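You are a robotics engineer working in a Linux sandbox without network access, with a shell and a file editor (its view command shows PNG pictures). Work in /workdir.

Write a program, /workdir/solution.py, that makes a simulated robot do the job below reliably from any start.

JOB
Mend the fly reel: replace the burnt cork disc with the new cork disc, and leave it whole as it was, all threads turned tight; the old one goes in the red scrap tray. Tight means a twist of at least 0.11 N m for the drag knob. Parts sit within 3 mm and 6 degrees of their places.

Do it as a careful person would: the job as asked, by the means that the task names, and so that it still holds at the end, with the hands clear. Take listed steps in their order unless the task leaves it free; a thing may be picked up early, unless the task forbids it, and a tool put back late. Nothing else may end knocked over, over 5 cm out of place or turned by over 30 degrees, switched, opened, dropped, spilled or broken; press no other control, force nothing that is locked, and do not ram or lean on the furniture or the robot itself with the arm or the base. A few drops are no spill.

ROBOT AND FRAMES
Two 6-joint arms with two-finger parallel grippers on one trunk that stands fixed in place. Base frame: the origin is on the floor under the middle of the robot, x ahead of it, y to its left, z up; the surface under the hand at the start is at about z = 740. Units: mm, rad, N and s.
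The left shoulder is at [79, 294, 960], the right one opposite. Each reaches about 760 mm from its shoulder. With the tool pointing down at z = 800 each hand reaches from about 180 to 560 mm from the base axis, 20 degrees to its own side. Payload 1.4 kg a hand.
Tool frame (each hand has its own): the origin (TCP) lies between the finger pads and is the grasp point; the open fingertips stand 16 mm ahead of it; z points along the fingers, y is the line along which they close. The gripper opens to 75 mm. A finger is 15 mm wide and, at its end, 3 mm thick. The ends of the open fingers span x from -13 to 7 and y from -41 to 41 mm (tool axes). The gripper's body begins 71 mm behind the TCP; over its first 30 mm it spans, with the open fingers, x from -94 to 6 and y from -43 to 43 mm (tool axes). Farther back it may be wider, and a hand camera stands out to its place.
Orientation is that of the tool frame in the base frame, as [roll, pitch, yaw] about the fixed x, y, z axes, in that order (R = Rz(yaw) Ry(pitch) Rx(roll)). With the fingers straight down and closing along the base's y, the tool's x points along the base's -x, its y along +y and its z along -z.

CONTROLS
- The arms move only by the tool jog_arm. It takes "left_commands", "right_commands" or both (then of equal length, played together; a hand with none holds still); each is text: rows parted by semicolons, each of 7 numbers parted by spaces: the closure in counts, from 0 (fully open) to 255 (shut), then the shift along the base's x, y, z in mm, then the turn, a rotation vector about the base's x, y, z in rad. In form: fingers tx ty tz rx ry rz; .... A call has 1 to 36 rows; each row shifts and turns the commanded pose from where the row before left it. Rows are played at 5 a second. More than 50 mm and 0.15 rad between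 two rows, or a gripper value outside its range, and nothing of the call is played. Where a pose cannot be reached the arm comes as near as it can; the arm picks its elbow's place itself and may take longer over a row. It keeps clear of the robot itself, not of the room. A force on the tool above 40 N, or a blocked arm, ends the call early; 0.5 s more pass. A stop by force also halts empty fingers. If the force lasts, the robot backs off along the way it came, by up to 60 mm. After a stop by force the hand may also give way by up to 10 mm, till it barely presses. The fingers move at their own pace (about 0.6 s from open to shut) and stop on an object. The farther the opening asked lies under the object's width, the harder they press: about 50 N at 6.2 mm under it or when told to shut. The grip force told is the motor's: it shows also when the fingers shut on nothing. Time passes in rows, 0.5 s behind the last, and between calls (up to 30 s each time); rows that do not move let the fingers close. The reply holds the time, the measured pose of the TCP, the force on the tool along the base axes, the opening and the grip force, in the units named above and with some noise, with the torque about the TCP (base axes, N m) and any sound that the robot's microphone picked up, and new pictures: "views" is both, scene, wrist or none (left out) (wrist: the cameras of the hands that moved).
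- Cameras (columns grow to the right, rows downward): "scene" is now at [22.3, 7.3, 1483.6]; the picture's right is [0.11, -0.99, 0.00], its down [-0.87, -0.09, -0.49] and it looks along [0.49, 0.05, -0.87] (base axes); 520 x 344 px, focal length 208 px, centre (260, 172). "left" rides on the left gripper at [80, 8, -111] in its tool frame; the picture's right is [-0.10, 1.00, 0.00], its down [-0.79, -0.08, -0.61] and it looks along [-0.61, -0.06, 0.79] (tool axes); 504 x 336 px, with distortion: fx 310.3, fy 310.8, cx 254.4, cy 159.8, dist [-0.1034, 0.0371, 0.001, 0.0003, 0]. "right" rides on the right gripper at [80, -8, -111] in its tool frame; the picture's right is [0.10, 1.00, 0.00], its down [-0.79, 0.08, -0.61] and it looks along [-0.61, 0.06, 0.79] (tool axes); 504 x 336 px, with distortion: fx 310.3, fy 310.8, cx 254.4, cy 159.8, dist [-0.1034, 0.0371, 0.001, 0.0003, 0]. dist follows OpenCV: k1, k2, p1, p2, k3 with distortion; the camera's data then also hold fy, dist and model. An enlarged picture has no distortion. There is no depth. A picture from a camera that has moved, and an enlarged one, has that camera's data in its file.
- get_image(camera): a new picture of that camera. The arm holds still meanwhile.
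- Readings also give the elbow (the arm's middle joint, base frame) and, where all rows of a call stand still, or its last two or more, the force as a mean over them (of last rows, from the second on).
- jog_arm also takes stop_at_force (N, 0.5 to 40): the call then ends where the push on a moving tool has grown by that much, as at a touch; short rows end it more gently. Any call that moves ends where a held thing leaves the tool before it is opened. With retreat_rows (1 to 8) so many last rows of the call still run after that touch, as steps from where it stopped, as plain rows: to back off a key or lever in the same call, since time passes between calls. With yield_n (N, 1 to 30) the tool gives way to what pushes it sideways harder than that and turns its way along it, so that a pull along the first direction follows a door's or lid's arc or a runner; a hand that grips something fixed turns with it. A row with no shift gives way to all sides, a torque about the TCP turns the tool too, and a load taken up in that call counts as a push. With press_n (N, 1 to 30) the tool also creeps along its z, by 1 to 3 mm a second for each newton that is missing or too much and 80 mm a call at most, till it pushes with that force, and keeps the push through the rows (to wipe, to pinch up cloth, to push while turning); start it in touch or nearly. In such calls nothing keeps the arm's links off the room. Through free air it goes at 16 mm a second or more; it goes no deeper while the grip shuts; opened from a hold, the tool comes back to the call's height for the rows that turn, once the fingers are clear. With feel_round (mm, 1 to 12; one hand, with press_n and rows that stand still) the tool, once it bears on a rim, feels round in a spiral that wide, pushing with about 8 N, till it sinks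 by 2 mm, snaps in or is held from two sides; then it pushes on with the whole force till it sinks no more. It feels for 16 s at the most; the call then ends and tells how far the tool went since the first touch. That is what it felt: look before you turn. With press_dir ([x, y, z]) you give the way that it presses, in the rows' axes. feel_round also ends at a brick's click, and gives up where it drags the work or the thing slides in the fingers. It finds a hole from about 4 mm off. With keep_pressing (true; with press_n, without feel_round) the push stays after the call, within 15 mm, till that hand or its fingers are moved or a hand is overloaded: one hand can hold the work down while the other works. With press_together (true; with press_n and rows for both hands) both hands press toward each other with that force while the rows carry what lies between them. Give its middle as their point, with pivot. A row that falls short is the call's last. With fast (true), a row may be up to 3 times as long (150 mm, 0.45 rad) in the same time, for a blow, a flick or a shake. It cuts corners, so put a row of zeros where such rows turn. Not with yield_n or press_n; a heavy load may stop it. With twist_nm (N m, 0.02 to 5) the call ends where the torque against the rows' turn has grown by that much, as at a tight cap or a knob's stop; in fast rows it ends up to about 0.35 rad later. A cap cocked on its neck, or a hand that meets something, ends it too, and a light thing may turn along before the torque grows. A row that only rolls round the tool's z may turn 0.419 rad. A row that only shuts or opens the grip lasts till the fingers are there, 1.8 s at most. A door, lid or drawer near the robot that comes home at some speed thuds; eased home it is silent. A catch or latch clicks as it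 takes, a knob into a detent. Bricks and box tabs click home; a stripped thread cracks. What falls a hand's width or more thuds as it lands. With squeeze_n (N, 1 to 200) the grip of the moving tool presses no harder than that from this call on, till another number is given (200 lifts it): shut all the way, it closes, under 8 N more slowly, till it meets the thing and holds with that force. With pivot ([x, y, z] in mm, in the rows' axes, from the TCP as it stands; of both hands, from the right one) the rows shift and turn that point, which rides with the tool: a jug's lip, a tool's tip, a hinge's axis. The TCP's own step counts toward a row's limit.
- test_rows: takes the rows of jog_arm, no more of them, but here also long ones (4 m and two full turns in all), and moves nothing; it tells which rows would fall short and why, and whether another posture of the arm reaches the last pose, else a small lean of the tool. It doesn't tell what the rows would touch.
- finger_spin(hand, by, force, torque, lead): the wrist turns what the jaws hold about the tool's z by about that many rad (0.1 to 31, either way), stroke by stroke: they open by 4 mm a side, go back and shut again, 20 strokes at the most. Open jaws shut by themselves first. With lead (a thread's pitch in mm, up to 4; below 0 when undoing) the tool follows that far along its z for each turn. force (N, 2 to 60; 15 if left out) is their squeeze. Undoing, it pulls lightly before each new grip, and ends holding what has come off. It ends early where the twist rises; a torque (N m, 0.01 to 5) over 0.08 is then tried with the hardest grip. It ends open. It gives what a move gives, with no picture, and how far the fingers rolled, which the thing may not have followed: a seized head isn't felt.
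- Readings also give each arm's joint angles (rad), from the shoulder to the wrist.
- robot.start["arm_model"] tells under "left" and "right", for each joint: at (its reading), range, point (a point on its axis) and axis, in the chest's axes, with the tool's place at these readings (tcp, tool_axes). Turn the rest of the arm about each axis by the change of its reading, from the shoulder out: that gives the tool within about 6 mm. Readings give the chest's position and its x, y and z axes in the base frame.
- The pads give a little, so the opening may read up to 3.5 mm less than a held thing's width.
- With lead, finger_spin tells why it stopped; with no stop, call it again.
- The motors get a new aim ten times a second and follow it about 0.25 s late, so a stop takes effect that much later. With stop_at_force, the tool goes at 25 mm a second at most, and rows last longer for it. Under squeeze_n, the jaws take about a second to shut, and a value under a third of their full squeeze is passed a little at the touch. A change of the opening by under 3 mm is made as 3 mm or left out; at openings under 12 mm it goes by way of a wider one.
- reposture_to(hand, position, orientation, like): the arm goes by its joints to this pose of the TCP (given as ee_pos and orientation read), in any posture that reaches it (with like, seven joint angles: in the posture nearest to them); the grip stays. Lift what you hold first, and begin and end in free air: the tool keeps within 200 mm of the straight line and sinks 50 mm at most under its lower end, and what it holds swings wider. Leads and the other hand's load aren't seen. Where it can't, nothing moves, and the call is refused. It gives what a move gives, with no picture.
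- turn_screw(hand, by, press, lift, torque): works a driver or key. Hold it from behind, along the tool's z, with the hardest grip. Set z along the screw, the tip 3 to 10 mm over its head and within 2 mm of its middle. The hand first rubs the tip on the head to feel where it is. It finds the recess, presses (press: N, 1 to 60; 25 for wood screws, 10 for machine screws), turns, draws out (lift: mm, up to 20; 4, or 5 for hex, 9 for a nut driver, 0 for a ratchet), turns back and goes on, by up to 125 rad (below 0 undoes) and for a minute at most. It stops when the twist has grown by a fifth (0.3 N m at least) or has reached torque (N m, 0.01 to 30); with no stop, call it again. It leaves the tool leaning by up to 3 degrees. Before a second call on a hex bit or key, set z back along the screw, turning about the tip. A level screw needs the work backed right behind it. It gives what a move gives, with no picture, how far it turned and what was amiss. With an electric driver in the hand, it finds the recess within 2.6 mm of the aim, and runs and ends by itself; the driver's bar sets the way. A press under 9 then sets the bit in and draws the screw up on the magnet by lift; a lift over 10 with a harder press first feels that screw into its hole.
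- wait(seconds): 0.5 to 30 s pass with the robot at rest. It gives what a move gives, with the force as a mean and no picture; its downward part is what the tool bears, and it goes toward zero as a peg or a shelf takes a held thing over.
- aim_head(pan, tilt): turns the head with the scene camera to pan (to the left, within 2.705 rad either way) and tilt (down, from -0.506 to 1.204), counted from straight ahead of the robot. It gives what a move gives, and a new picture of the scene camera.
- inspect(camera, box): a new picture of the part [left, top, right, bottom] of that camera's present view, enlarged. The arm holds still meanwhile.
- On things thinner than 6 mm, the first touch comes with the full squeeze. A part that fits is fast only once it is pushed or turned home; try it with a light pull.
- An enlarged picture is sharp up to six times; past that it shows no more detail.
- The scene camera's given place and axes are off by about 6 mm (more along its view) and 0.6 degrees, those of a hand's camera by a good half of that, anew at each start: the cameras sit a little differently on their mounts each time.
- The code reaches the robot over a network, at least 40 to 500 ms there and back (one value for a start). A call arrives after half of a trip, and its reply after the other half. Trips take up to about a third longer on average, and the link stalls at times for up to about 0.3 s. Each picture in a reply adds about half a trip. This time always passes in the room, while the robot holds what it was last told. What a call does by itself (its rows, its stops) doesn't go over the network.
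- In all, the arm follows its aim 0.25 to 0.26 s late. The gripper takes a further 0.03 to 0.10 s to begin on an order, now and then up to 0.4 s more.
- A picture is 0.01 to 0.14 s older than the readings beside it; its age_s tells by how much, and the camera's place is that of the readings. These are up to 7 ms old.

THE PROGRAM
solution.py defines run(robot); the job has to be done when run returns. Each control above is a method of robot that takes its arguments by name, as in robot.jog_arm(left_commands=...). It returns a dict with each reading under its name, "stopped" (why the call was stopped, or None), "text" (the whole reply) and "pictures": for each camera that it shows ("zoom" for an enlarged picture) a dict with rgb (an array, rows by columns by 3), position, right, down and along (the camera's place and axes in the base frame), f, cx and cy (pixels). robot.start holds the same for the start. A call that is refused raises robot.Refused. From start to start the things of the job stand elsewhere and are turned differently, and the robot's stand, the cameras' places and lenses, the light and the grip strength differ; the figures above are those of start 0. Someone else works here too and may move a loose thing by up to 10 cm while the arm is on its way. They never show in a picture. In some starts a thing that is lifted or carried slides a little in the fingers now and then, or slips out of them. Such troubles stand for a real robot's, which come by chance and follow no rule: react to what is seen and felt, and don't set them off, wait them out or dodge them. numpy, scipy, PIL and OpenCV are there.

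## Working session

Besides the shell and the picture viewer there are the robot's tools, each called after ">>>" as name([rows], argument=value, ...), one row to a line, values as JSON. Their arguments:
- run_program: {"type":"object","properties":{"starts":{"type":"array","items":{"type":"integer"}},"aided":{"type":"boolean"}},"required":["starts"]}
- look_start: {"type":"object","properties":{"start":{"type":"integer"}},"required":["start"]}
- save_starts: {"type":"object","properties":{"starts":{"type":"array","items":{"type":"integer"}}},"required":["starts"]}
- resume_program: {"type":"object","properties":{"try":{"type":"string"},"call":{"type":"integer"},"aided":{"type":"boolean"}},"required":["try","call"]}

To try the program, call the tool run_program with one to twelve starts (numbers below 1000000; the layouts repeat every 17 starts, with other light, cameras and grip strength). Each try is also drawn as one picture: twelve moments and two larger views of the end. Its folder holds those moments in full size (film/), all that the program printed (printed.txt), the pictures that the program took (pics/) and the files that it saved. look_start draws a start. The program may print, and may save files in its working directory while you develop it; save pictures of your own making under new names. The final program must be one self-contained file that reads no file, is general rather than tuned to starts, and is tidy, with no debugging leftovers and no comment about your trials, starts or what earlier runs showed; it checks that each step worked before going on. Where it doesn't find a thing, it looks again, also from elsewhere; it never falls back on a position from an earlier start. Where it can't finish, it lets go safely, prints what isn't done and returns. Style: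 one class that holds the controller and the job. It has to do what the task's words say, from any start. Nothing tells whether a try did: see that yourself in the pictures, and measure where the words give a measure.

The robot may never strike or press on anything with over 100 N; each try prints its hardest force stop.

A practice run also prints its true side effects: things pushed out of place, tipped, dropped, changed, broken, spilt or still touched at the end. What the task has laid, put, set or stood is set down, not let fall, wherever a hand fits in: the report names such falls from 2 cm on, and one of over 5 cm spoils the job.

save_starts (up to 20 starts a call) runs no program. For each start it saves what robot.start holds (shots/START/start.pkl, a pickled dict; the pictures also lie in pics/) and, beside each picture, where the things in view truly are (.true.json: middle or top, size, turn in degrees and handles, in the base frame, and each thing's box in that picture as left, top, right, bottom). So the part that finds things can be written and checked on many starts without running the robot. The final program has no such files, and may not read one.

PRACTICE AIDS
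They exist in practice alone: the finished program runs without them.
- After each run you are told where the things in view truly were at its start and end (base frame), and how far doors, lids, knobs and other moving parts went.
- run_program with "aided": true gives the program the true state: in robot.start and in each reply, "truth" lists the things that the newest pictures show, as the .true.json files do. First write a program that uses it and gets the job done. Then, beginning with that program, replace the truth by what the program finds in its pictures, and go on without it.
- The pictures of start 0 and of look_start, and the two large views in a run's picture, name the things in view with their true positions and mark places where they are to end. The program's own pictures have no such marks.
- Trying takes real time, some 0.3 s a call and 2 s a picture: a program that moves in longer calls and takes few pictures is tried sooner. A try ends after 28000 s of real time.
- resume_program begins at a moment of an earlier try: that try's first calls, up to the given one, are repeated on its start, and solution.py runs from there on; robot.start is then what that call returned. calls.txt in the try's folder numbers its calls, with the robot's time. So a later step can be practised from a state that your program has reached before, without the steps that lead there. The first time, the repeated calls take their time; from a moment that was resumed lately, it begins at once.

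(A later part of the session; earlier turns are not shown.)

View /tmp/a.png

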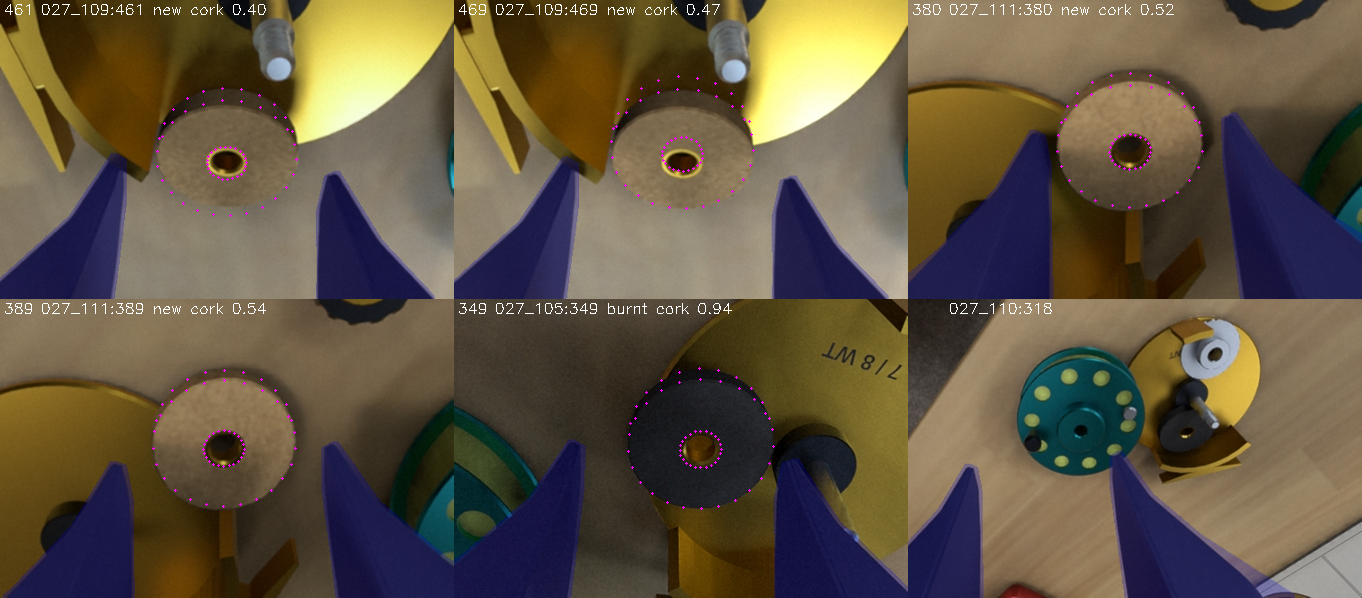

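```bash
cd /workdir && wc -l dev/job.py && cat dev/build.sh && sed -n 1,330p dev/job.py
```

```text
1269 dev/job.py
#!/bin/bash
# build.sh [experiment]  -> dev solution;  build.sh final -> clean solution
cd /workdir/dev
if [ "$1" = final ]; then grep -v '#DEV' job.py > ../solution.py; else cat job.py devtail.py $1 > ../solution.py; fi
python3 -m py_compile ../solution.py && rm -rf ../__pycache__
"""Mends the fly reel: takes it apart, swaps the cork disc and puts it together again.

Lengths are in mm. A pose is a 4 x 4 matrix in the base frame; that of a thing lies at the middle of its underside.
A shape lists the edges that a thing shows, as rings (x, y, radius, z), lines and flanks (radius, low, high), and the
upright cylinders (x, y, radius, low, high) that hide edges.
"""
import cv2
import numpy as np
from numpy.linalg import inv, norm
from scipy.spatial.transform import Rotation


def turn(vector):
    return cv2.Rodrigues(np.asarray(vector, float))[0]


def turn_of(matrix):
    return Rotation.from_matrix(matrix).as_rotvec()


def pose(rotation=np.eye(3), place=(0, 0, 0)):
    result = np.eye(4)
    result[:3, :3], result[:3, 3] = rotation, place
    return result


def upright(place, yaw=0.0):
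    return pose(turn([0, 0, yaw]), place)


def shifted(frame, by):
    return pose(frame[:3, :3], frame[:3, 3] + by)


def carry(frame, points):
    return points @ frame[:3, :3].T + frame[:3, 3]


def squared(columns):
    u, _, v = np.linalg.svd(columns)
    return u @ v


def yaw_of(frame):
    return np.arctan2(frame[1, 0] - frame[0, 1], frame[0, 0] + frame[1, 1])


def wrap(angle):
    return (angle + np.pi) % (2 * np.pi) - np.pi


def arc(radius, z, degrees):
    return [(radius * np.cos(angle), radius * np.sin(angle), z) for angle in np.radians(degrees)]


TABLE = 740.0
UP = np.array([0.0, 0.0, 1.0])
STIFFNESS = np.array([80.0, 80, 80, 10, 10, 10])
FINGER = np.array([[-6.4, 0, 14.7], [4.7, 0, 15.9], [6.2, 2.6, 16.0], [6.4, 7.5, -11.8], [6.7, 15.85, -32.4]])
FINGER_BACK = np.array([[7.0, 36, -65], [-60, 0, -62], [-15, 0, 0]])
HULL = np.array([(x, side * y, z) for side in (-1, 1)
                 for x, y, z in ((7, 41, -5), (-13, 41, -5), (6, 45, -71), (-94, 45, -71), (100, 20, -132))])
DECK_FRONT, DECK_TOP = 150.0, 885.0
SPINDLE = 58.0
THREAD = 6.0
STROKE = 3.4
TIGHT = 0.11
TRIES = 8
TRAY_FLOOR = 4.0
REACH = 515.0
SURE = 0.55
LIKELY = 0.4
LEVELS = np.arange(-4.0, 22, 5)
HEAD_POSES = ((0.0, 1.1), (0.35, 0.95), (-0.35, 0.95))
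CELL = 2.5
GRID = np.stack(np.meshgrid(np.arange(120, 680, CELL), np.arange(-595, 595, CELL), TABLE, indexing='ij'), -1)[:, :, 0]

FRAME = dict(
    rings=[(0, 0, 52, 3), (0, 0, 2, SPINDLE)], flanks=[(3.9, 13, 46), (3, 49, 56)],
    lines=[arc(radius, 34, degrees) for radius in (48, 52) for degrees in (range(50, 131, 10), range(260, 281, 10))]
    + [arc(48, 3, [degrees]) + arc(48, 34, [degrees]) for degrees in (50, 130, 260, 280)],
    solids=[(0, 0, 4, 0, 47), (0, 0, 3, 0, 57)])
CORK = dict(rings=[(0, 0, 20.9, 7.6), (0, 0, 21, 0.4), (0, 0, 5.95, 8)], solids=[(0, 0, 21, 0.3, 7.7)])
PLATE = dict(rings=[(0, 0, 19.7, 2.8), (0, 0, 10.1, 11.4), (0, 0, 5, 11.4)],
             solids=[(0, 0, 19.5, 0, 2.8), (0, 0, 10, 0, 11.4)])
SPOOL = dict(
    rings=[(0, 0, 46, 27), (0, 0, 17, 38.3), (-35.6, 0, 4.6, 30.2), (35.1, 0, 5, 44.3)]
    + [(x, y, 5.5, z) for x, y, z in arc(35, 27, range(18, 360, 36))],
    under=[(0, 0, 46, 0)],
    solids=[(0, 0, 46, 24, 27), (0, 0, 46, 0, 2.6), (0, 0, 42, 0, 27), (0, 0, 17, 27, 38.3), (35.1, 0, 5, 27, 44.3),
            (-35.6, 0, 4.6, 27, 30.2)])
KNOB = dict(rings=[(0, 0, 9.14, 18), (0, 0, 12.9, 18)], solids=[(0, 0, 13, 6, 18), (0, 0, 10, 0, 6)])

# seat: height of the underside on the reel; grip: height of the TCP over the underside; width: at the grip.
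PARTS = {
    'burnt cork': dict(shape=CORK, seat=12.0, grip=17.2, width=42, squeeze=16),
    'new cork': dict(shape=CORK, seat=12.0, grip=17.2, width=42, squeeze=16),
    'plate': dict(shape=PLATE, seat=20.0, grip=20.0, width=20, squeeze=30),
    'spool': dict(shape=SPOOL, seat=8.4, grip=44.5, width=34, squeeze=40),
    'knob': dict(shape=KNOB, seat=47.7, grip=20.5, width=27.5, squeeze=30),
}
RADIUS = {'burnt cork': 21, 'new cork': 21, 'plate': 20, 'spool': 46, 'knob': 14, 'reel': 56, 'tray': 66}


class ReelMender:
    def __init__(self, robot):
        self.robot = robot
        self.now = robot.start
        self.hands = ('left', 'right')
        chest = pose(squared(np.array(self.now['chest axes']).T), self.now['chest position'])
        self.arm, self.given_mount = {}, {}
        for hand in self.hands:
            model = robot.start['arm_model'][hand]
            real = [i for i, axis in enumerate(model['axis']) if any(axis)]
            axes = np.array(model['axis'])[real] @ chest[:3, :3].T
            self.arm[hand] = dict(
                real=real, at=np.array(model['at'])[real], range=np.array(model['range'])[real],
                points=carry(chest, np.array(model['point'])[real]), axes=axes / norm(axes, axis=1)[:, None],
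                tool=chest @ pose(squared(np.array(model['tool_axes']).T), model['tcp']))
            self.given_mount[hand] = inv(self.read_pose(hand)) @ self.given_camera(self.now['pictures'][hand])
        self.mount = dict(self.given_mount)
        self.offsets = {hand: np.zeros(6) for hand in self.hands}
        self.shift = {hand: np.zeros(3) for hand in self.hands}
        self.closure = {hand: 0 for hand in self.hands}
        self.head = self.given_camera(self.now['pictures']['scene'])
        self.hand = None
        self.held, self.hold = None, None
        self.missing = None
        self.stack = ['burnt cork', 'plate', 'spool', 'knob']
        self.places = {}
        self.rise = 0.0
        self.lean = 0.0
        self.frame_yaw = None
        self.home = None
        self.room = None

    def call(self, name, **arguments):
        try:
            reply = getattr(self.robot, name)(**arguments)
        except self.robot.Refused as refusal:
            raise RuntimeError(f'{name} was refused: {refusal}') from None
        if 'left_ee_pos' in reply:
            self.now = reply
        return reply

    # ---- kinematics

    def chain(self, angles):
        """The tool's pose and the joints' axes and points at these joint angles."""
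        arm = self.arm[self.hand]
        frame, axes, points = np.eye(4), [], []
        for axis, point, angle in zip(arm['axes'], arm['points'], angles - arm['at']):
            axes.append(frame[:3, :3] @ axis)
            points.append(carry(frame, point))
            rotation = turn(axis * angle)
            frame = frame @ pose(rotation, point - rotation @ point)
        return frame @ arm['tool'], np.array(axes), np.array(points)

    def solve(self, tool, angles):
        for _ in range(40):
            frame, axes, points = self.chain(angles)
            miss = np.r_[tool[:3, 3] - frame[:3, 3], 200 * turn_of(tool[:3, :3] @ frame[:3, :3].T)]
            if norm(miss) < 0.01:
                return angles
            jacobian = np.c_[np.cross(axes, frame[:3, 3] - points), 200 * axes]
            step = np.linalg.solve(jacobian @ jacobian.T + 4 * np.eye(6), jacobian @ miss)
            angles = angles + step * min(1, 0.4 / abs(step).max())
        return None

    def read_pose(self, hand):
        return pose(Rotation.from_euler('xyz', self.now[hand + '_orientation']).as_matrix(), self.now[hand + '_ee_pos'])

    def read_angles(self, tool=None):
        rough = np.array(self.now[self.hand + '_joint angles'])[self.arm[self.hand]['real']]
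        fine = self.solve(self.read_pose(self.hand) if tool is None else tool, rough)
        return rough if fine is None else fine

    def true_chain(self, angles):
        """As chain, for motor angles, with the arm's calibrated errors."""
        tool, axes, points = self.chain(angles + self.offsets[self.hand])
        return shifted(tool, self.shift[self.hand]), axes, points + self.shift[self.hand]

    def true_solve(self, tool, angles):
        found = self.solve(shifted(tool, -self.shift[self.hand]), angles + self.offsets[self.hand])
        return None if found is None else found - self.offsets[self.hand]

    def tool(self):
        return self.true_chain(self.read_angles())[0]

    def gap(self):
        return self.now[self.hand + '_finger_gap']

    def spans(self, name):
        """Tells if the fingers stand as far apart as they do on this part."""
        return abs(self.gap() + 1 - PARTS[name]['width']) < 4

    def push(self):
        return self.now[self.hand + '_ft_force'][2]

    def shoulder(self, hand):
        return self.arm[hand]['points'][0][:2]

    def bearing(self, place):
        x, y = place[:2] - self.shoulder(self.hand)
        return np.arctan2(y, x)

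    def away(self, hand, place):
        return norm(place[..., :2] - self.shoulder(hand), axis=-1)

    def lean_for(self, *places):
        """How far the fingers have to lean outward to work at all of these places."""
        return float(np.clip((max(self.away(self.hand, place) for place in places) - 455) / 240, 0, 0.4))

    def posture(self, tool, margin=0.3):
        """Motor angles for a true pose that keep a margin to the joints' ends and to the robot's deck, or None."""
        arm = self.arm[self.hand]
        out = self.bearing(tool[:3, 3])
        swing = wrap(out - self.bearing(arm['tool'][:3, 3])) * arm['axes'][0][2]
        roll = wrap(self.heading(tool) - out) * np.sign(arm['axes'][5][2])
        angles = self.true_solve(tool, np.array([arm['at'][0] + swing, 0.6, 1.4, 1.0, 1.57, roll]))
        if angles is None:
            return None
        x, _, z = carry(self.chain(angles)[0], HULL).T
        low, high = arm['range'].T
        clear = np.all((x > DECK_FRONT + 30 * margin) | (z > DECK_TOP))
        bent = angles[2] > margin and np.all(abs(2 * angles - low - high) < high - low - margin / 5)
        return angles if clear and bent else None

    @staticmethod
    def downward(place, heading, lean=0.0):
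        """A tool pose with the fingers down, the camera looking along the heading and the fingers leaning that way."""
        return pose(turn(UP * heading) @ turn([0, -lean, 0]) @ np.diag([-1.0, 1, -1]), place)

    @staticmethod
    def heading(tool):
        return np.arctan2(-tool[0, 1], tool[1, 1])

    # ---- moving

    def play(self, rows, **options):
        """Plays rows with the hand in use; a stop or the loss of the held part is a trouble."""
        for first in range(0, len(rows), 36):
            text = ';'.join(f'{self.closure[self.hand]} ' + ' '.join(f'{v:.5f}' for v in row) for row in rows[first:first + 36])
            stopped = self.call('jog_arm', **{self.hand + '_commands': text}, **options)['stopped']
            if self.held and (not self.spans(self.held) or 'left the tool' in str(stopped)):
                frame = self.tool() @ self.hold
                self.missing, self.held = self.held, None
                self.places[self.missing] = upright(np.r_[frame[:2, 3], TABLE], yaw_of(frame))
                raise RuntimeError(f'the {self.missing} has slipped out of the fingers')
            if stopped:
                raise RuntimeError(stopped)

    @staticmethod
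    def steps(poses):
        rows = []
        for before, after in zip(poses[:-1], poses[1:]):
            row = np.r_[after[:3, 3] - before[:3, 3], turn_of(after[:3, :3] @ before[:3, :3].T)]
            parts = int(np.ceil(max(norm(row[:3]) / 45, norm(row[3:]) / 0.145, 1e-6)))
            rows += [row / parts] * parts
        return rows

    def move(self, tool, step=30.0):
        """Takes the tool smoothly and straight to a true pose, and lets the arm swing out."""
        first, last = self.read_angles(), self.posture(tool)
        if last is None:
            raise RuntimeError(f'the {self.hand} hand does not reach {tool[:3, 3].round()}')
        here = self.tool()
        way = tool[:3, 3] - here[:3, 3]
        count = 2 + int(1.4 * max(norm(way) / step, norm(turn_of(tool[:3, :3] @ here[:3, :3].T)) / 0.12, abs(last - first)[5] / 0.13))
        poses = [self.chain(first)[0]]
        for share in np.sin(np.arange(1, count + 1) / count * np.pi / 2) ** 2:
            angles = first + (last - first) * share
            straight = self.true_solve(pose(self.true_chain(angles)[0][:3, :3], here[:3, 3] + way * share), angles)
            poses.append(self.chain(angles if straight is None else straight)[0])
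        self.play(self.steps(poses + poses[-1:] * (2 if last[2] > 1.1 else 5)))

    def settle(self, tool, within=0.9):
        """Goes to a pose in free air and trims away what friction leaves over."""
        self.travel(tool)
        for share in (0.9, 0.7, 0.6, 0.6):
            here = self.tool()
            miss = tool[:3, 3] - here[:3, 3]
            if miss[2] < -2 and self.push() > 8:
                self.relax()
                raise RuntimeError('something is in the way of the fingers')
            if norm(miss * [1, 1, 0.6]) < within and norm(turn_of(tool[:3, :3] @ here[:3, :3].T)) < 0.012 * within:
                break
            self.move(shifted(tool, (share - 1) * miss), 10)

    def cruise(self):
        """The height of the TCP at which the fingers and their load are clear of all things."""
        return SPINDLE + 12 + (self.hold[2, 3] if self.held else 24)

    def lift(self, height, step=15.0):
        """Takes the tool straight up until it is at least this high over the table."""
        start = self.tool()
        for _ in range(4):
            if self.tool()[2, 3] > TABLE + height - 4:
                break
            self.move(shifted(start, UP * (TABLE + height - start[2, 3])), step)

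    def travel(self, tool):
        """Goes to a pose by way of a height that is clear of all things."""
        if norm((tool - self.tool())[:2, 3]) > 12:
            self.lift(self.cruise())
            if tool[2, 3] < TABLE + self.cruise() - 4:
                self.move(shifted(tool, UP * (TABLE + self.cruise() - tool[2, 3])), 20 if self.held else 30)
        self.move(tool, 30 if tool[2, 3] > TABLE + 88 and not self.held else 15)

    def loaded(self, angles, push):
        """The pose to command so that the tool, blocked at these motor angles, pushes down with this force."""
        tool, axes, points = self.chain(angles)
        torques = np.cross(axes, tool[:3, 3] - points)[:, 2] * push / 1000
        return self.chain(angles - torques / STIFFNESS)[0]

    def relax(self):
        """Takes back the push of a blocked tool."""
        angles, push = self.read_angles(), self.push()
        self.play(self.steps([self.loaded(angles, push * share) for share in (1, 0.5, 0, 0)]))

    def twist(self, angle, push, shift, pace):
        """Turns the tool about the vertical and shifts it while it pushes down; gives the torque that it then meets."""
        angles, tool = self.read_angles(), self.tool()
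        poses = [self.loaded(angles, push * share) for share in (0, 0.5, 1, 1)]
        count = int(np.ceil(abs(angle) / pace))
        for share in np.arange(1, count + 1) / count:
            angles = self.true_solve(pose(turn(UP * angle * share) @ tool[:3, :3], tool[:3, 3] + shift * share), angles)
            if angles is None:
                raise RuntimeError(f'the {self.hand} hand does not reach the end of its turn')
            poses.append(self.loaded(angles, push))
```

```bash
cd /workdir && sed -n 330,800p dev/job.py
```

```text
            poses.append(self.loaded(angles, push))
        self.play(self.steps(poses + poses[-1:] * 3))
        torque = self.now[self.hand + '_torque'][2]
        self.show('turned')  #DEV
        self.play(self.steps([self.loaded(angles, push * share) for share in (1, 0.5, 0)]))
        return torque

    def fingers(self, gap, **options):
        self.closure[self.hand] = int(np.clip(round(255 * (1 - gap / 75.2)), 0, 255))
        self.play([np.zeros(6)] * 2, **options)

    def park(self):
        self.lift(self.cruise())
        x, y = self.shoulder(self.hand)
        self.move(self.downward([x + 190, y + 200 * np.sign(y), TABLE + 260], 0.8 * np.sign(y)), 40)

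    def use(self, hand):
        """Changes to a hand; the other one gets out of its way."""
        if self.hand not in (None, hand):
            self.park()
        self.hand = hand

    # ---- pictures

    @staticmethod
    def given_camera(picture):
        return pose(squared(np.c_[picture['right'], picture['down'], picture['along']]), picture['position'])

    @staticmethod
    def project(view, points):
        local = carry(inv(view['camera']), np.atleast_2d(points))
        return view['centre'] + view['f'] * local[..., :2] / local[..., 2:]

    def view(self, picture, on_hand):
        """A picture with its slopes, its calibrated camera and the mask of what the fingers leave free."""
        smooth = cv2.GaussianBlur(np.sqrt(picture['rgb'].astype(np.float32) * 255), (0, 0), 0.8)
        view = dict(rgb=picture['rgb'], f=picture['f'], centre=np.array([picture['cx'], picture['cy']]),
                    camera=self.given_camera(picture), free=np.ones(smooth.shape[:2], np.uint8),
                    slopes=(cv2.Sobel(smooth, -1, 1, 0) / 8, cv2.Sobel(smooth, -1, 0, 1) / 8))
        if on_hand:
            view['angles'] = self.read_angles(view['camera'] @ inv(self.given_mount[self.hand]))
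            view['tool'] = self.true_chain(view['angles'])[0]
            view['camera'] = view['tool'] @ self.mount[self.hand]
            for side in (-1, 1):
                corners = (np.r_[FINGER, FINGER_BACK] + [0, self.gap() / 2, 0]) * [1, side, 1]
                view = self.masked(view, carry(view['tool'], corners))
        return view

    def masked(self, view, corners):
        mask = np.zeros_like(view['free'])
        cv2.fillPoly(mask, [self.project(view, corners).round().astype(np.int32)], 1)
        return dict(view, free=view['free'] & (1 - cv2.dilate(mask, np.ones((7, 7), np.uint8))))

    def without(self, view, name, frame):
        """The view without what a part at this pose covers."""
        for x, y, radius, low, high in PARTS[name]['shape']['solids']:
            points = np.array(arc(radius + 1, low, range(0, 360, 15)) + arc(radius + 1, high, range(0, 360, 15))) + [x, y, 0]
            points = carry(frame, points)
            if carry(inv(view['camera']), points)[:, 2].min() > 20:
                hull = cv2.convexHull(self.project(view, points).astype(np.float32), returnPoints=False)
                view = self.masked(view, points[hull.ravel()])
        return view

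    def past_held(self, view):
        return self.without(view, self.held, view['tool'] @ self.hold) if self.held else view

    def past_others(self, view, name):
        """The view without the other parts, which could be mistaken for this one."""
        for other in PARTS:
            if other not in (name, self.held) and (other in self.stack or other in self.places):
                view = self.without(view, other, self.lying(other))
        return view

    def enlarge(self, place, radius, scene=False):
        """An enlarged picture that shows a ball of this radius round a place."""
        camera = 'scene' if scene else self.hand
        whole = self.robot.start['pictures'][camera]
        local = carry(inv(self.head if scene else self.tool() @ self.mount[camera]), place)
        size = np.array(whole['rgb'].shape[1::-1], float)
        half = size / 2 * np.clip(2 * whole['f'] * max(radius, 42) / local[2] / size[1], 1 / 6, 1)
        slope = local[:2] / local[2]
        slope = slope * (1 + whole.get('dist', [0])[0] * min(slope @ slope, 1))
        middle = np.clip([whole['cx'], whole['cy']] + whole['f'] * slope, half, size - half)
        box = [int(v) for v in np.r_[middle - half, middle + half].round()]
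        return self.view(self.call('inspect', camera=camera, box=box)['pictures']['zoom'], not scene)

    # ---- fitting shapes

    @staticmethod
    def hidden(points, eye, solids):
        result, sight = np.zeros(len(points), bool), eye - points
        for x, y, radius, low, high in solids:
            offset = points[:, :2] - [x, y]
            a, b = (sight[:, :2] ** 2).sum(1) + 1e-9, (offset * sight[:, :2]).sum(1)
            square = b * b - a * ((offset ** 2).sum(1) - (radius - 0.25) ** 2)
            root = np.sqrt(np.maximum(square, 0))
            levels = (np.array([[low + 0.25], [high - 0.25]]) - points[:, 2]) / sight[:, 2]
            enter = np.maximum(np.maximum((-b - root) / a, levels.min(0)), 0)
            result |= (square > 0) & (np.minimum((root - b) / a, levels.max(0)) > enter)
        return result

    def outline(self, view, shape, frame):
        """Points on the visible edges of a shape, with their pixels and the edges' normals in the picture."""
        eye = carry(inv(frame), view['camera'][:3, 3])
        density = view['f'] / norm(eye) / 5
        points, tangents = [], []
        for x, y, radius, z in shape.get('rings', ()):
            count = int(np.clip(2 * np.pi * radius * density, 10, 200))
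            angle = np.arange(count) * 2 * np.pi / count
            points.append([x, y, z] + radius * np.c_[np.cos(angle), np.sin(angle), 0 * angle])
            tangents.append(np.c_[-np.sin(angle), np.cos(angle), 0 * angle])
        lines = [np.array(line, float) for line in shape.get('lines', ())]
        for radius, low, high in shape.get('flanks', ()):
            for side in (-1, 1):
                angle = np.arctan2(eye[1], eye[0]) + side * np.arccos(min(1, radius / norm(eye[:2])))
                lines.append(np.array([[radius * np.cos(angle), radius * np.sin(angle), z] for z in (low, high)]))
        for line in lines:
            for a, b in zip(line[:-1], line[1:]):
                count = int(max(2, norm(b - a) * density))
                points.append(a + np.outer((np.arange(count) + 0.5) / count, b - a))
                tangents.append(np.tile((b - a) / norm(b - a), (count, 1)))
        points, tangents = np.vstack(points), np.vstack(tangents)
        seen = ~self.hidden(points, eye, shape.get('solids', ()))
        world = carry(frame, points[seen])
        pixels = self.project(view, world)
        along = self.project(view, carry(frame, points[seen] + 0.1 * tangents[seen])) - pixels
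        return world, pixels, along[:, ::-1] * [-1, 1] / norm(along, axis=1)[:, None]

    @staticmethod
    def edge_layers(view):
        """How much of an edge there is near each pixel, for twelve directions."""
        if 'layers' not in view:
            gx, gy = view['slopes']
            layers = []
            for angle in np.arange(12) * np.pi / 12:
                c, s = np.float32(np.cos(angle)), np.float32(np.sin(angle))
                layer = np.clip((norm(gx * c + gy * s, axis=2) - 2 * norm(gy * c - gx * s, axis=2)) / 6, 0, 1)
                layers.append(np.pad(cv2.GaussianBlur(cv2.dilate(layer, np.ones((3, 3))), (0, 0), 1.5) * view['free'], 1))
            view['layers'] = np.array(layers)
        return view['layers']

    def votes(self, view, shape, frame, shifts):
        """How well a shape meets the edges of a picture at each of these shifts."""
        layers = self.edge_layers(view)
        world, _, normals = self.outline(view, shape, frame)
        every = len(world) // 120 + 1
        bins = np.round(np.arctan2(normals[::every, 1], normals[::every, 0]) * 12 / np.pi).astype(int) % 12
        pixels = self.project(view, world[::every] + shifts[:, None])
        pixels = np.clip(pixels + 1, 0, np.array(layers.shape[:0:-1]) - 1).astype(int)
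        return layers[bins, pixels[..., 1], pixels[..., 0]].mean(1)

    def search(self, view, shape, frame, radius, levels=(0,)):
        """The shift of a shape, within a radius, at which most of its edges meet edges of the picture."""
        step = 2.5 * norm(frame[:3, 3] - view['camera'][:3, 3]) / view['f']
        tiles = int(np.ceil(radius / 35))
        half = radius / tiles
        axis = np.linspace(-half, half, 2 * int(half / step) + 3)
        shifts = np.stack(np.meshgrid(axis, axis, levels), -1).reshape(-1, 3)
        best, result = -1, frame
        for i, j in np.ndindex(tiles, tiles):
            middle = shifted(frame, np.array([2 * i + 1 - tiles, 2 * j + 1 - tiles, 0]) * half)
            votes = self.votes(view, shape, middle, shifts)
            if votes.max() > best:
                best, result = votes.max(), shifted(middle, shifts[votes.argmax()])
        return result, best

    def nearest_edges(self, view, shape, frame, reach):
        """Gives how far off an edge is from each point in view, if there is one, how the pose moves it, and which these are."""
        height, width = view['free'].shape
        world, pixels, normals = self.outline(view, shape, frame)
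        keep = np.all((pixels > 3) & (pixels < [width - 4, height - 4]), axis=1)
        keep[keep] = view['free'][pixels[keep, 1].astype(int), pixels[keep, 0].astype(int)] > 0
        if not keep.any():
            return np.zeros(0), np.zeros(0, bool), np.zeros((0, 6)), keep
        world, pixels, normals = world[keep], pixels[keep], normals[keep]
        steps = np.arange(-reach, reach + 0.01, 0.25)
        spots = (pixels[:, None] + steps[:, None] * normals[:, None] - 0.5).astype(np.float32)
        gx, gy = (cv2.remap(slope, spots[..., 0], spots[..., 1], cv2.INTER_CUBIC, borderMode=cv2.BORDER_REPLICATE)
                  for slope in view['slopes'])
        nx, ny = normals.T[:, :, None, None]
        across, along = norm(gx * nx + gy * ny, axis=2), norm(gx * ny - gy * nx, axis=2)
        peak = (across >= np.roll(across, 1, 1)) & (across > np.roll(across, -1, 1)) & (across > np.maximum(2 * along, 2.5))
        peak[:, [0, -1]] = False
        merit = peak * np.minimum(across, 15) * np.exp(-0.5 * (steps / (0.6 * reach)) ** 2)
        local = carry(inv(view['camera']), world)
        pull = np.c_[normals, -(normals * local[:, :2]).sum(1) / local[:, 2]] * view['f'] / local[:, 2:]
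        pull = pull @ view['camera'][:3, :3].T
        return steps[merit.argmax(1)], merit.max(1) > 0, np.c_[pull, np.cross(world - frame[:3, 3], pull)], keep

    def refine(self, views, shape, frame, spread, reaches=(6, 5, 4, 3, 2, 2), visible=0.2):
        """Fits a shape's pose to the edges near it; gives it with the share of the outline that is met."""
        moved, prior = np.zeros(6), np.diag(1 / np.array(spread) ** 2)
        for reach in reaches:
            edges = [self.nearest_edges(view, shape, frame, reach) for view in views]
            miss, found, jacobian, in_view = map(np.concatenate, zip(*edges))
            if in_view.mean() < visible:
                return frame, 0.0
            step = np.zeros(6)
            for _ in range(6):
                weight = found / (1 + ((miss - jacobian @ step) * 4 / reach) ** 2)
                step = np.linalg.solve(jacobian.T @ (jacobian * weight[:, None]) + prior, jacobian.T @ (weight * miss) - prior @ moved)
            moved += step
            frame = pose(turn(step[3:]) @ frame[:3, :3], frame[:3, 3] + step[:3])
        return frame, float(np.mean(found & (abs(miss - jacobian @ step) < 1.2)))

    def handle_side(self, view, shape, frame, seat):
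        """Of the ten turns at which the spool's holes look alike, the one that has the black handle in its place."""
        patch = np.array([(35.1 + x, y, seat + 44.3) for x in (-2.5, 0, 2.5) for y in (-2.5, 0, 2.5)])
        turns, shades = [frame @ upright((0, 0, 0), angle) for angle in np.arange(10) * np.pi / 5], []
        for turned in turns:
            u, v = np.clip(self.project(view, carry(turned, patch)), 0, np.array(view['free'].shape[::-1]) - 1).astype(int).T
            red, green, _ = np.median(view['rgb'][v, u], axis=0)
            seen = view['free'][v, u] & ~self.hidden(patch, carry(inv(turned), view['camera'][:3, 3]), shape['solids'])
            shades.append(green + 2 * abs(green - red) if seen.mean() > 0.7 else np.inf)
        return turns[np.argmin(shades)] if 1.5 * min(shades) + 10 < shades[0] < np.inf else frame

    def wall_side(self, view, shape, frame):
        """Of the turns near the present one, that at which the frame's wall and pillar show best."""
        wall = dict(lines=shape['lines'], solids=shape['solids'])
        turns = [frame @ upright((0, 0, 0), angle) for angle in np.radians(range(-40, 41, 2))]
        return max(turns, key=lambda turned: self.votes(view, wall, turned, np.zeros((1, 3)))[0])

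    def seat(self, name):
        """The height of a part on the spindle; the topmost one may stand over its place."""
        return PARTS[name]['seat'] + (self.rise if name == self.stack[-1] else 0)

    def shape(self, name):
        """The shape of a thing; that of the reel holds what is on its spindle."""
        if name != 'reel':
            return PARTS[name]['shape']
        whole = dict(rings=FRAME['rings'][:1], solids=[]) if 'spool' in self.stack else dict(FRAME)
        for part in self.stack:
            shape, seat = PARTS[part]['shape'], self.seat(part)
            whole['solids'] = whole['solids'] + [(x, y, r, low + seat, high + seat) for x, y, r, low, high in shape['solids']]
            if part == 'spool' or 'spool' not in self.stack:
                whole['rings'] = whole['rings'] + [(x, y, r, z + seat) for x, y, r, z in shape['rings']]
        return whole

    def shows_spool(self, name):
        return name == 'spool' or name == 'reel' and 'spool' in self.stack

    def turns(self, name):
        """The turns that have to be tried for a thing that may stand any way round."""
        if self.shows_spool(name):
            return np.radians(range(-15, 16, 6))
        return np.radians(range(0, 360, 9) if name == 'reel' else [0])

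    def fit(self, view, name, frame, doubt, levels=(-2, 0, 2), tilt=0.002, turned=False, visible=0.2):
        """Searches for a thing round a pose and refines the best places; gives its pose and the fit's quality."""
        if name == 'tray':
            return self.red_tray(view)
        shape = self.shape(name)
        if turned:
            trials = [self.search(view, shape, frame @ upright((0, 0, 0), angle), doubt) for angle in self.turns(name)]
            frame, doubt = max(trials, key=lambda trial: trial[1])[0], min(doubt, 12)
        spread = (5, 5, 3, tilt, tilt, 0.1)
        fits = [self.refine([view], shape, self.search(view, shape, frame, doubt, [level])[0], spread, visible=visible)
                for level in levels]
        found, quality = max(fits, key=lambda fit: fit[1])
        if self.shows_spool(name):
            found = self.handle_side(view, shape, found, self.seat('spool') if name == 'reel' else 0)
            found, quality = self.refine([view], shape, found, spread, (3, 2, 2), visible)
        elif name == 'reel' and doubt > 20:
            other, merit = self.refine([view], shape, self.wall_side(view, shape, found), spread, (3, 2, 2), visible)
            if merit > quality + 0.02:
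                found, quality = other, merit
        return found, quality

    def fit_leaning(self, views, name, place):
        """The pose of a part that leans on something near a place, and the fit's quality, from several views."""
        shape = self.shape(name)
        shape = dict(shape, rings=[ring for ring in shape['rings'] if ring[:2] == (0, 0)] + shape.get('under', []))
        trials = []
        for tilt in np.radians([1, 15, 30, 45]):
            for way in np.arange(0, 2 * np.pi, 0.35 / np.sin(tilt)):
                frame = pose(turn(turn(UP * way) @ [tilt, 0, 0]), place) @ upright((0, 0, 12 - PARTS[name]['grip']))
                finds = [self.search(views[0], shape, shifted(frame, UP * level), 105) for level in (12, 32, 52)]
                frame = max(finds, key=lambda find: find[1])[0]
                sight = (frame - views[0]['camera'])[:3, 3]
                shifts = np.outer(np.arange(-24, 25, 2), sight / sight[2])
                votes = sum(self.votes(view, shape, frame, shifts) for view in views)
                trials.append((shifted(frame, shifts[votes.argmax()]), votes.max()))
        trials.sort(key=lambda trial: -trial[1])
        fits = [self.refine(views, shape, frame, (5, 5, 5, 0.2, 0.2, 0.2), visible=0.5) for frame, _ in trials[:10]]
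        return max(fits, key=lambda fit: fit[1])

    def plan(self, view, level=0.0):
        """A picture as if seen from straight above, for things at this height; black where it shows nothing."""
        pixels = (self.project(view, GRID + UP * level) - 0.5).astype(np.float32)
        picture = cv2.GaussianBlur(view['rgb'], (0, 0), 0.8) * view['free'][..., None]
        return cv2.remap(picture, pixels[..., 0], pixels[..., 1], cv2.INTER_LINEAR)

    def red_tray(self, view):
        """The pose at which a red patch matches the tray's outline best, and the match's quality."""
        red, green, blue = self.plan(view, 16).astype(np.float32).transpose(2, 0, 1) + 5
        patch = ((red > 1.6 * green) & (blue > 0.75 * green)).astype(np.float32)
        x, y = np.mgrid[-34:35, -34:35] * CELL
        matches = []
        for angle in np.radians(range(0, 180, 6)):
            out = np.maximum(abs(x * np.cos(angle) + y * np.sin(angle)) - 55, abs(y * np.cos(angle) - x * np.sin(angle)) - 45)
            votes = cv2.filter2D(patch, -1, ((out < 0) - 1.0 * ((out > 2) & (out < 12))) / (out < 0).sum(), borderType=cv2.BORDER_CONSTANT)
            matches.append((upright(GRID.reshape(-1, 3)[votes.argmax()], angle), float(votes.max())))
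        return max(matches, key=lambda match: match[1])

    def look(self, name, doubt=5.0, guess=None, **options):
        """Looks for a thing near a guess or its last known place with the hand's camera; gives the view with its pose, or None."""
        guess = self.places[name] if guess is None else guess
        middle = guess[:3, 3] + UP * (28 if name in ('reel', 'spool') else 8)
        view = self.past_held(self.enlarge(middle, max(RADIUS[name] + 3 + doubt, 3 * doubt)))
        if name in PARTS and doubt > 20:
            view, options = self.past_others(view, name), dict(options, visible=0.6)
        found, quality = self.fit(view, name, guess, doubt, **options)
        if quality < SURE + 0.1 and len(self.turns(name)) > 1:
            found, quality = max((found, quality), self.fit(view, name, guess, doubt, turned=True, **options), key=lambda fit: fit[1])
        self.seen(name, view, found, quality)  #DEV
        if quality < SURE:
            return None
        self.places[name] = upright(found[:3, 3], yaw_of(found))
        if name == 'reel' and not self.shows_spool(name):
            self.frame_yaw = yaw_of(found)
        return dict(view, found=found)

    def watch(self, name, doubt=5.0, **options):
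        """As look, for a thing that has to be there."""
        view = self.look(name, doubt, **options)
        if view is None:
            raise RuntimeError(f'the {name} is no longer where it was')
        return view

    # ---- the table as the head sees it

    def survey(self, pan, tilt):
        """The head's picture of the table."""
        self.head = self.given_camera(self.call('aim_head', pan=pan, tilt=tilt)['pictures']['scene'])
        return self.enlarge(np.array([400, 400 * pan, TABLE]), 380, scene=True)

    def map_room(self, view):
        """Maps how much free room there is round each place on the table."""
        plan = self.plan(view)
        tones = np.log(plan + 15.0) @ np.array([[0.58, 0.58, 0.58], [1.6, -1.6, 0], [0, -1.6, 1.6]]).T
        steps = norm(cv2.morphologyEx(tones, cv2.MORPH_GRADIENT, np.ones((3, 3))), axis=2)
        even = ((steps < 0.22) & (plan.max(2) > 0)).astype(np.uint8)
        _, labels, sizes, _ = cv2.connectedComponentsWithStats(cv2.erode(even, np.ones((7, 7))), connectivity=4)
        table = cv2.dilate((labels == 1 + sizes[1:, cv2.CC_STAT_AREA].argmax()).astype(np.uint8), np.ones((7, 7)))
        _, labels, sizes, _ = cv2.connectedComponentsWithStats(1 - cv2.morphologyEx(table, cv2.MORPH_CLOSE, np.ones((2, 2))))
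        table = (labels == 0) | (sizes[labels, cv2.CC_STAT_AREA] < 25)
        self.room = CELL * cv2.distanceTransform(np.pad(table.astype(np.uint8), 1), cv2.DIST_L2, 5)[1:-1, 1:-1]

    def candidates(self, name, view, level):
        """The places at which the head's picture of the table looks most like a thing."""
        if name == 'tray':
            return [self.red_tray(view)[0]]
        shape, turns, trials = self.shape(name), self.turns(name), []
        if name == 'reel' and not self.shows_spool(name):
            shape, turns = dict(rings=shape['rings'], solids=shape['solids']), [0]
        for i in range(14, GRID.shape[0], 28):
            for j in range(14, GRID.shape[1], 28):
                if min(self.away(hand, GRID[i, j]) for hand in self.hands) < 600:
                    trials += [self.search(view, shape, upright(GRID[i, j] + UP * level, angle), 14 * CELL) for angle in turns]
        taken = [frame for other, frame in self.places.items() if other in PARTS and other != name and other not in self.stack]
        best = []
        for frame, _ in sorted(trials, key=lambda trial: -trial[1]):
            if all(norm((frame - other)[:2, 3]) > 30 for other in best + taken):
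                best.append(frame)
        return best[:4]

    def spot(self, name, view, level):
        """Finds a thing anywhere on the table: the likeliest places of the head's picture are enlarged and fitted."""
        best = SURE
        for frame in self.candidates(name, view, level):
            close = self.enlarge(frame[:3, 3] + UP * 15, RADIUS[name] + 40, scene=True)
            found, quality = self.fit(close, name, frame, 12, (0,), turned=True)
            self.seen(f'scene {name}', close, found, quality)  #DEV
            if quality > best:
                best, self.places[name] = quality, upright(np.r_[found[:2, 3], TABLE + level], yaw_of(found))
        return best > SURE

    def locate(self, name, level=0.0):
        """Finds a thing anywhere on the table: with the head's camera from several angles, else with the hands' cameras."""
        self.park()
        for angles in HEAD_POSES:
            view = self.survey(*angles)
            if angles == HEAD_POSES[0]:
                self.map_room(view)
            if self.spot(name, view, level):
                return
        worker = self.hand
        found = any(self.sweep(name, hand) for hand in ([worker] if self.held else self.hands))
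        self.use(worker)
        if not found:
            raise RuntimeError(f'the {name} is not to be seen')

    def sweep(self, name, hand):
        """Looks for a thing all over a hand's side of the table."""
        self.use(hand)
        for x, y in ((260, 340), (380, 340), (380, 170), (260, 170), (260, 0), (380, 0)):
            place = np.array([x, y * np.sign(self.shoulder(hand)[1]), TABLE])
            self.travel(self.over(place, 170))
            if self.look(name, 120, upright(place + turn(UP * self.bearing(place)) @ [60, 0, 0]), levels=LEVELS):
                return True
        return False

    def free_place(self, name, hands):
        """A free place for a part, near the reel and within reach of these hands."""
        room = self.room
        for other, frame in self.places.items():
            if other != name and other not in self.stack:
                room = np.minimum(room, norm(GRID[..., :2] - frame[:2, 3], axis=2) - RADIUS[other] - 4)
        need = max(45, RADIUS[name] + 12)
        cost = norm(GRID - self.places['reel'][:3, 3], axis=2) + 1.5 * np.clip(need + 20 - room, 0, None) + 20 * np.clip(need - room, 0, None)
        cost += 2 * np.clip(DECK_FRONT + 160 - GRID[..., 0], 0, None)
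        for hand in hands:
            away = self.away(hand, GRID)
            cost += 0.3 * away + 1.5 * np.clip(away - 455, 0, None) + 20 * np.clip(abs(away - 365) - 135, 0, None)
        self.p('   free place', name, GRID.reshape(-1, 3)[cost.argmin()], room.ravel()[cost.argmin()])  #DEV
        return GRID.reshape(-1, 3)[cost.argmin()]

    # ---- calibration

    def find_mount(self):
        """Takes the camera's place on the hand from its picture of the fingers."""
        view = self.enlarge(self.tool()[:3, 3], 52)
        view['free'][:] = 1
        shape = dict(lines=[(FINGER + [0, self.gap() / 2, 0]) * [1, side, 1] for side in (-1, 1)])
        guess = self.search(view, shape, view['tool'], 14, range(-10, 11, 2))[0]
        seen, quality = self.refine([view], shape, guess, (4, 4, 4, 0.003, 0.003, 0.003))
        if quality < SURE:
            raise RuntimeError(f'the {self.hand} camera does not show its fingers')
        self.mount[self.hand] = inv(seen) @ view['camera']
        self.p('mount', quality, (self.mount[self.hand] - self.given_mount[self.hand])[:3, 3])  #DEV

    def learn(self, sightings):
        """Fits the joints' offsets and the arm's shift so that all sightings show one reel, level on the table."""
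        hand = self.hand
        for _ in range(3):
            rows, misses = [], []
            first = self.true_chain(sightings[0][0])[0] @ sightings[0][1]
            weight = 1 / np.array([0.7, 0.7, 0.6, 0.003, 0.003, 0.004])
            for angles, seen in sightings:
                tool, axes, points = self.true_chain(angles)
                reel = tool @ seen
                block = np.c_[np.c_[np.cross(axes, reel[:3, 3] - points), axes].T, np.eye(6, 3), -np.eye(6)[:, [0, 1, 5]]]
                rows.append(block * weight[:, None])
                misses.append(weight * np.r_[first[:2, 3] - reel[:2, 3], TABLE - reel[2, 3], np.cross(reel[:3, 2], UP)[:2],
                                             wrap(yaw_of(first) - yaw_of(reel))])
            tool, axes, points = self.true_chain(sightings[0][0])
            rows.append(np.c_[np.cross(axes, tool[:3, 3] - points).T, np.eye(3, 6)] / 7)
            misses.append((self.chain(sightings[0][0])[0] - tool)[:3, 3] / 7)
            spread = np.array([0.008, 0.007, 0.01, 0.045, 0.04, 0.045, 20, 20, 5, 100, 100, 100])
            rows.append(np.diag(1 / spread))
            misses.append(np.r_[[0, -0.003, 0.014, 0, 0, 0] - self.offsets[hand], -self.shift[hand], 0, 0, 0] / spread)
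            step = np.linalg.lstsq(np.vstack(rows), np.concatenate(misses), rcond=None)[0]
            self.offsets[hand], self.shift[hand] = self.offsets[hand] + step[:6], self.shift[hand] + step[6:9]
        return self.true_chain(sightings[-1][0])[0] @ sightings[-1][1]

    def over(self, place, height, roll=0.0, lean=0.0):
        """A tool pose that points at a place from above, or as near to it as the arm reaches."""
        out, lean = self.bearing(place), max(lean, self.lean_for(place))
        for back in range(0, 400, 10):
            for level in (height, max(height, DECK_TOP + 10 - TABLE)):
                behind = back + (level - 40) * np.tan(lean) * np.cos(roll)
                spot = np.r_[place[:2], TABLE + level] - turn(UP * out) @ [behind, 0, 0]
                tool = self.downward(spot, out + roll / (1 + back / 100), lean * np.cos(roll))
                if self.posture(tool, 0.8) is not None:
                    return tool
        raise RuntimeError(f'the {self.hand} hand does not get near {place.round()}')

    def calibrate(self, hand):
        """Learns an arm's errors from several views of the reel, and ties its frame to that of the head's camera."""
        self.use(hand)
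        self.offsets[hand], self.shift[hand] = np.zeros(6), np.zeros(3)
```

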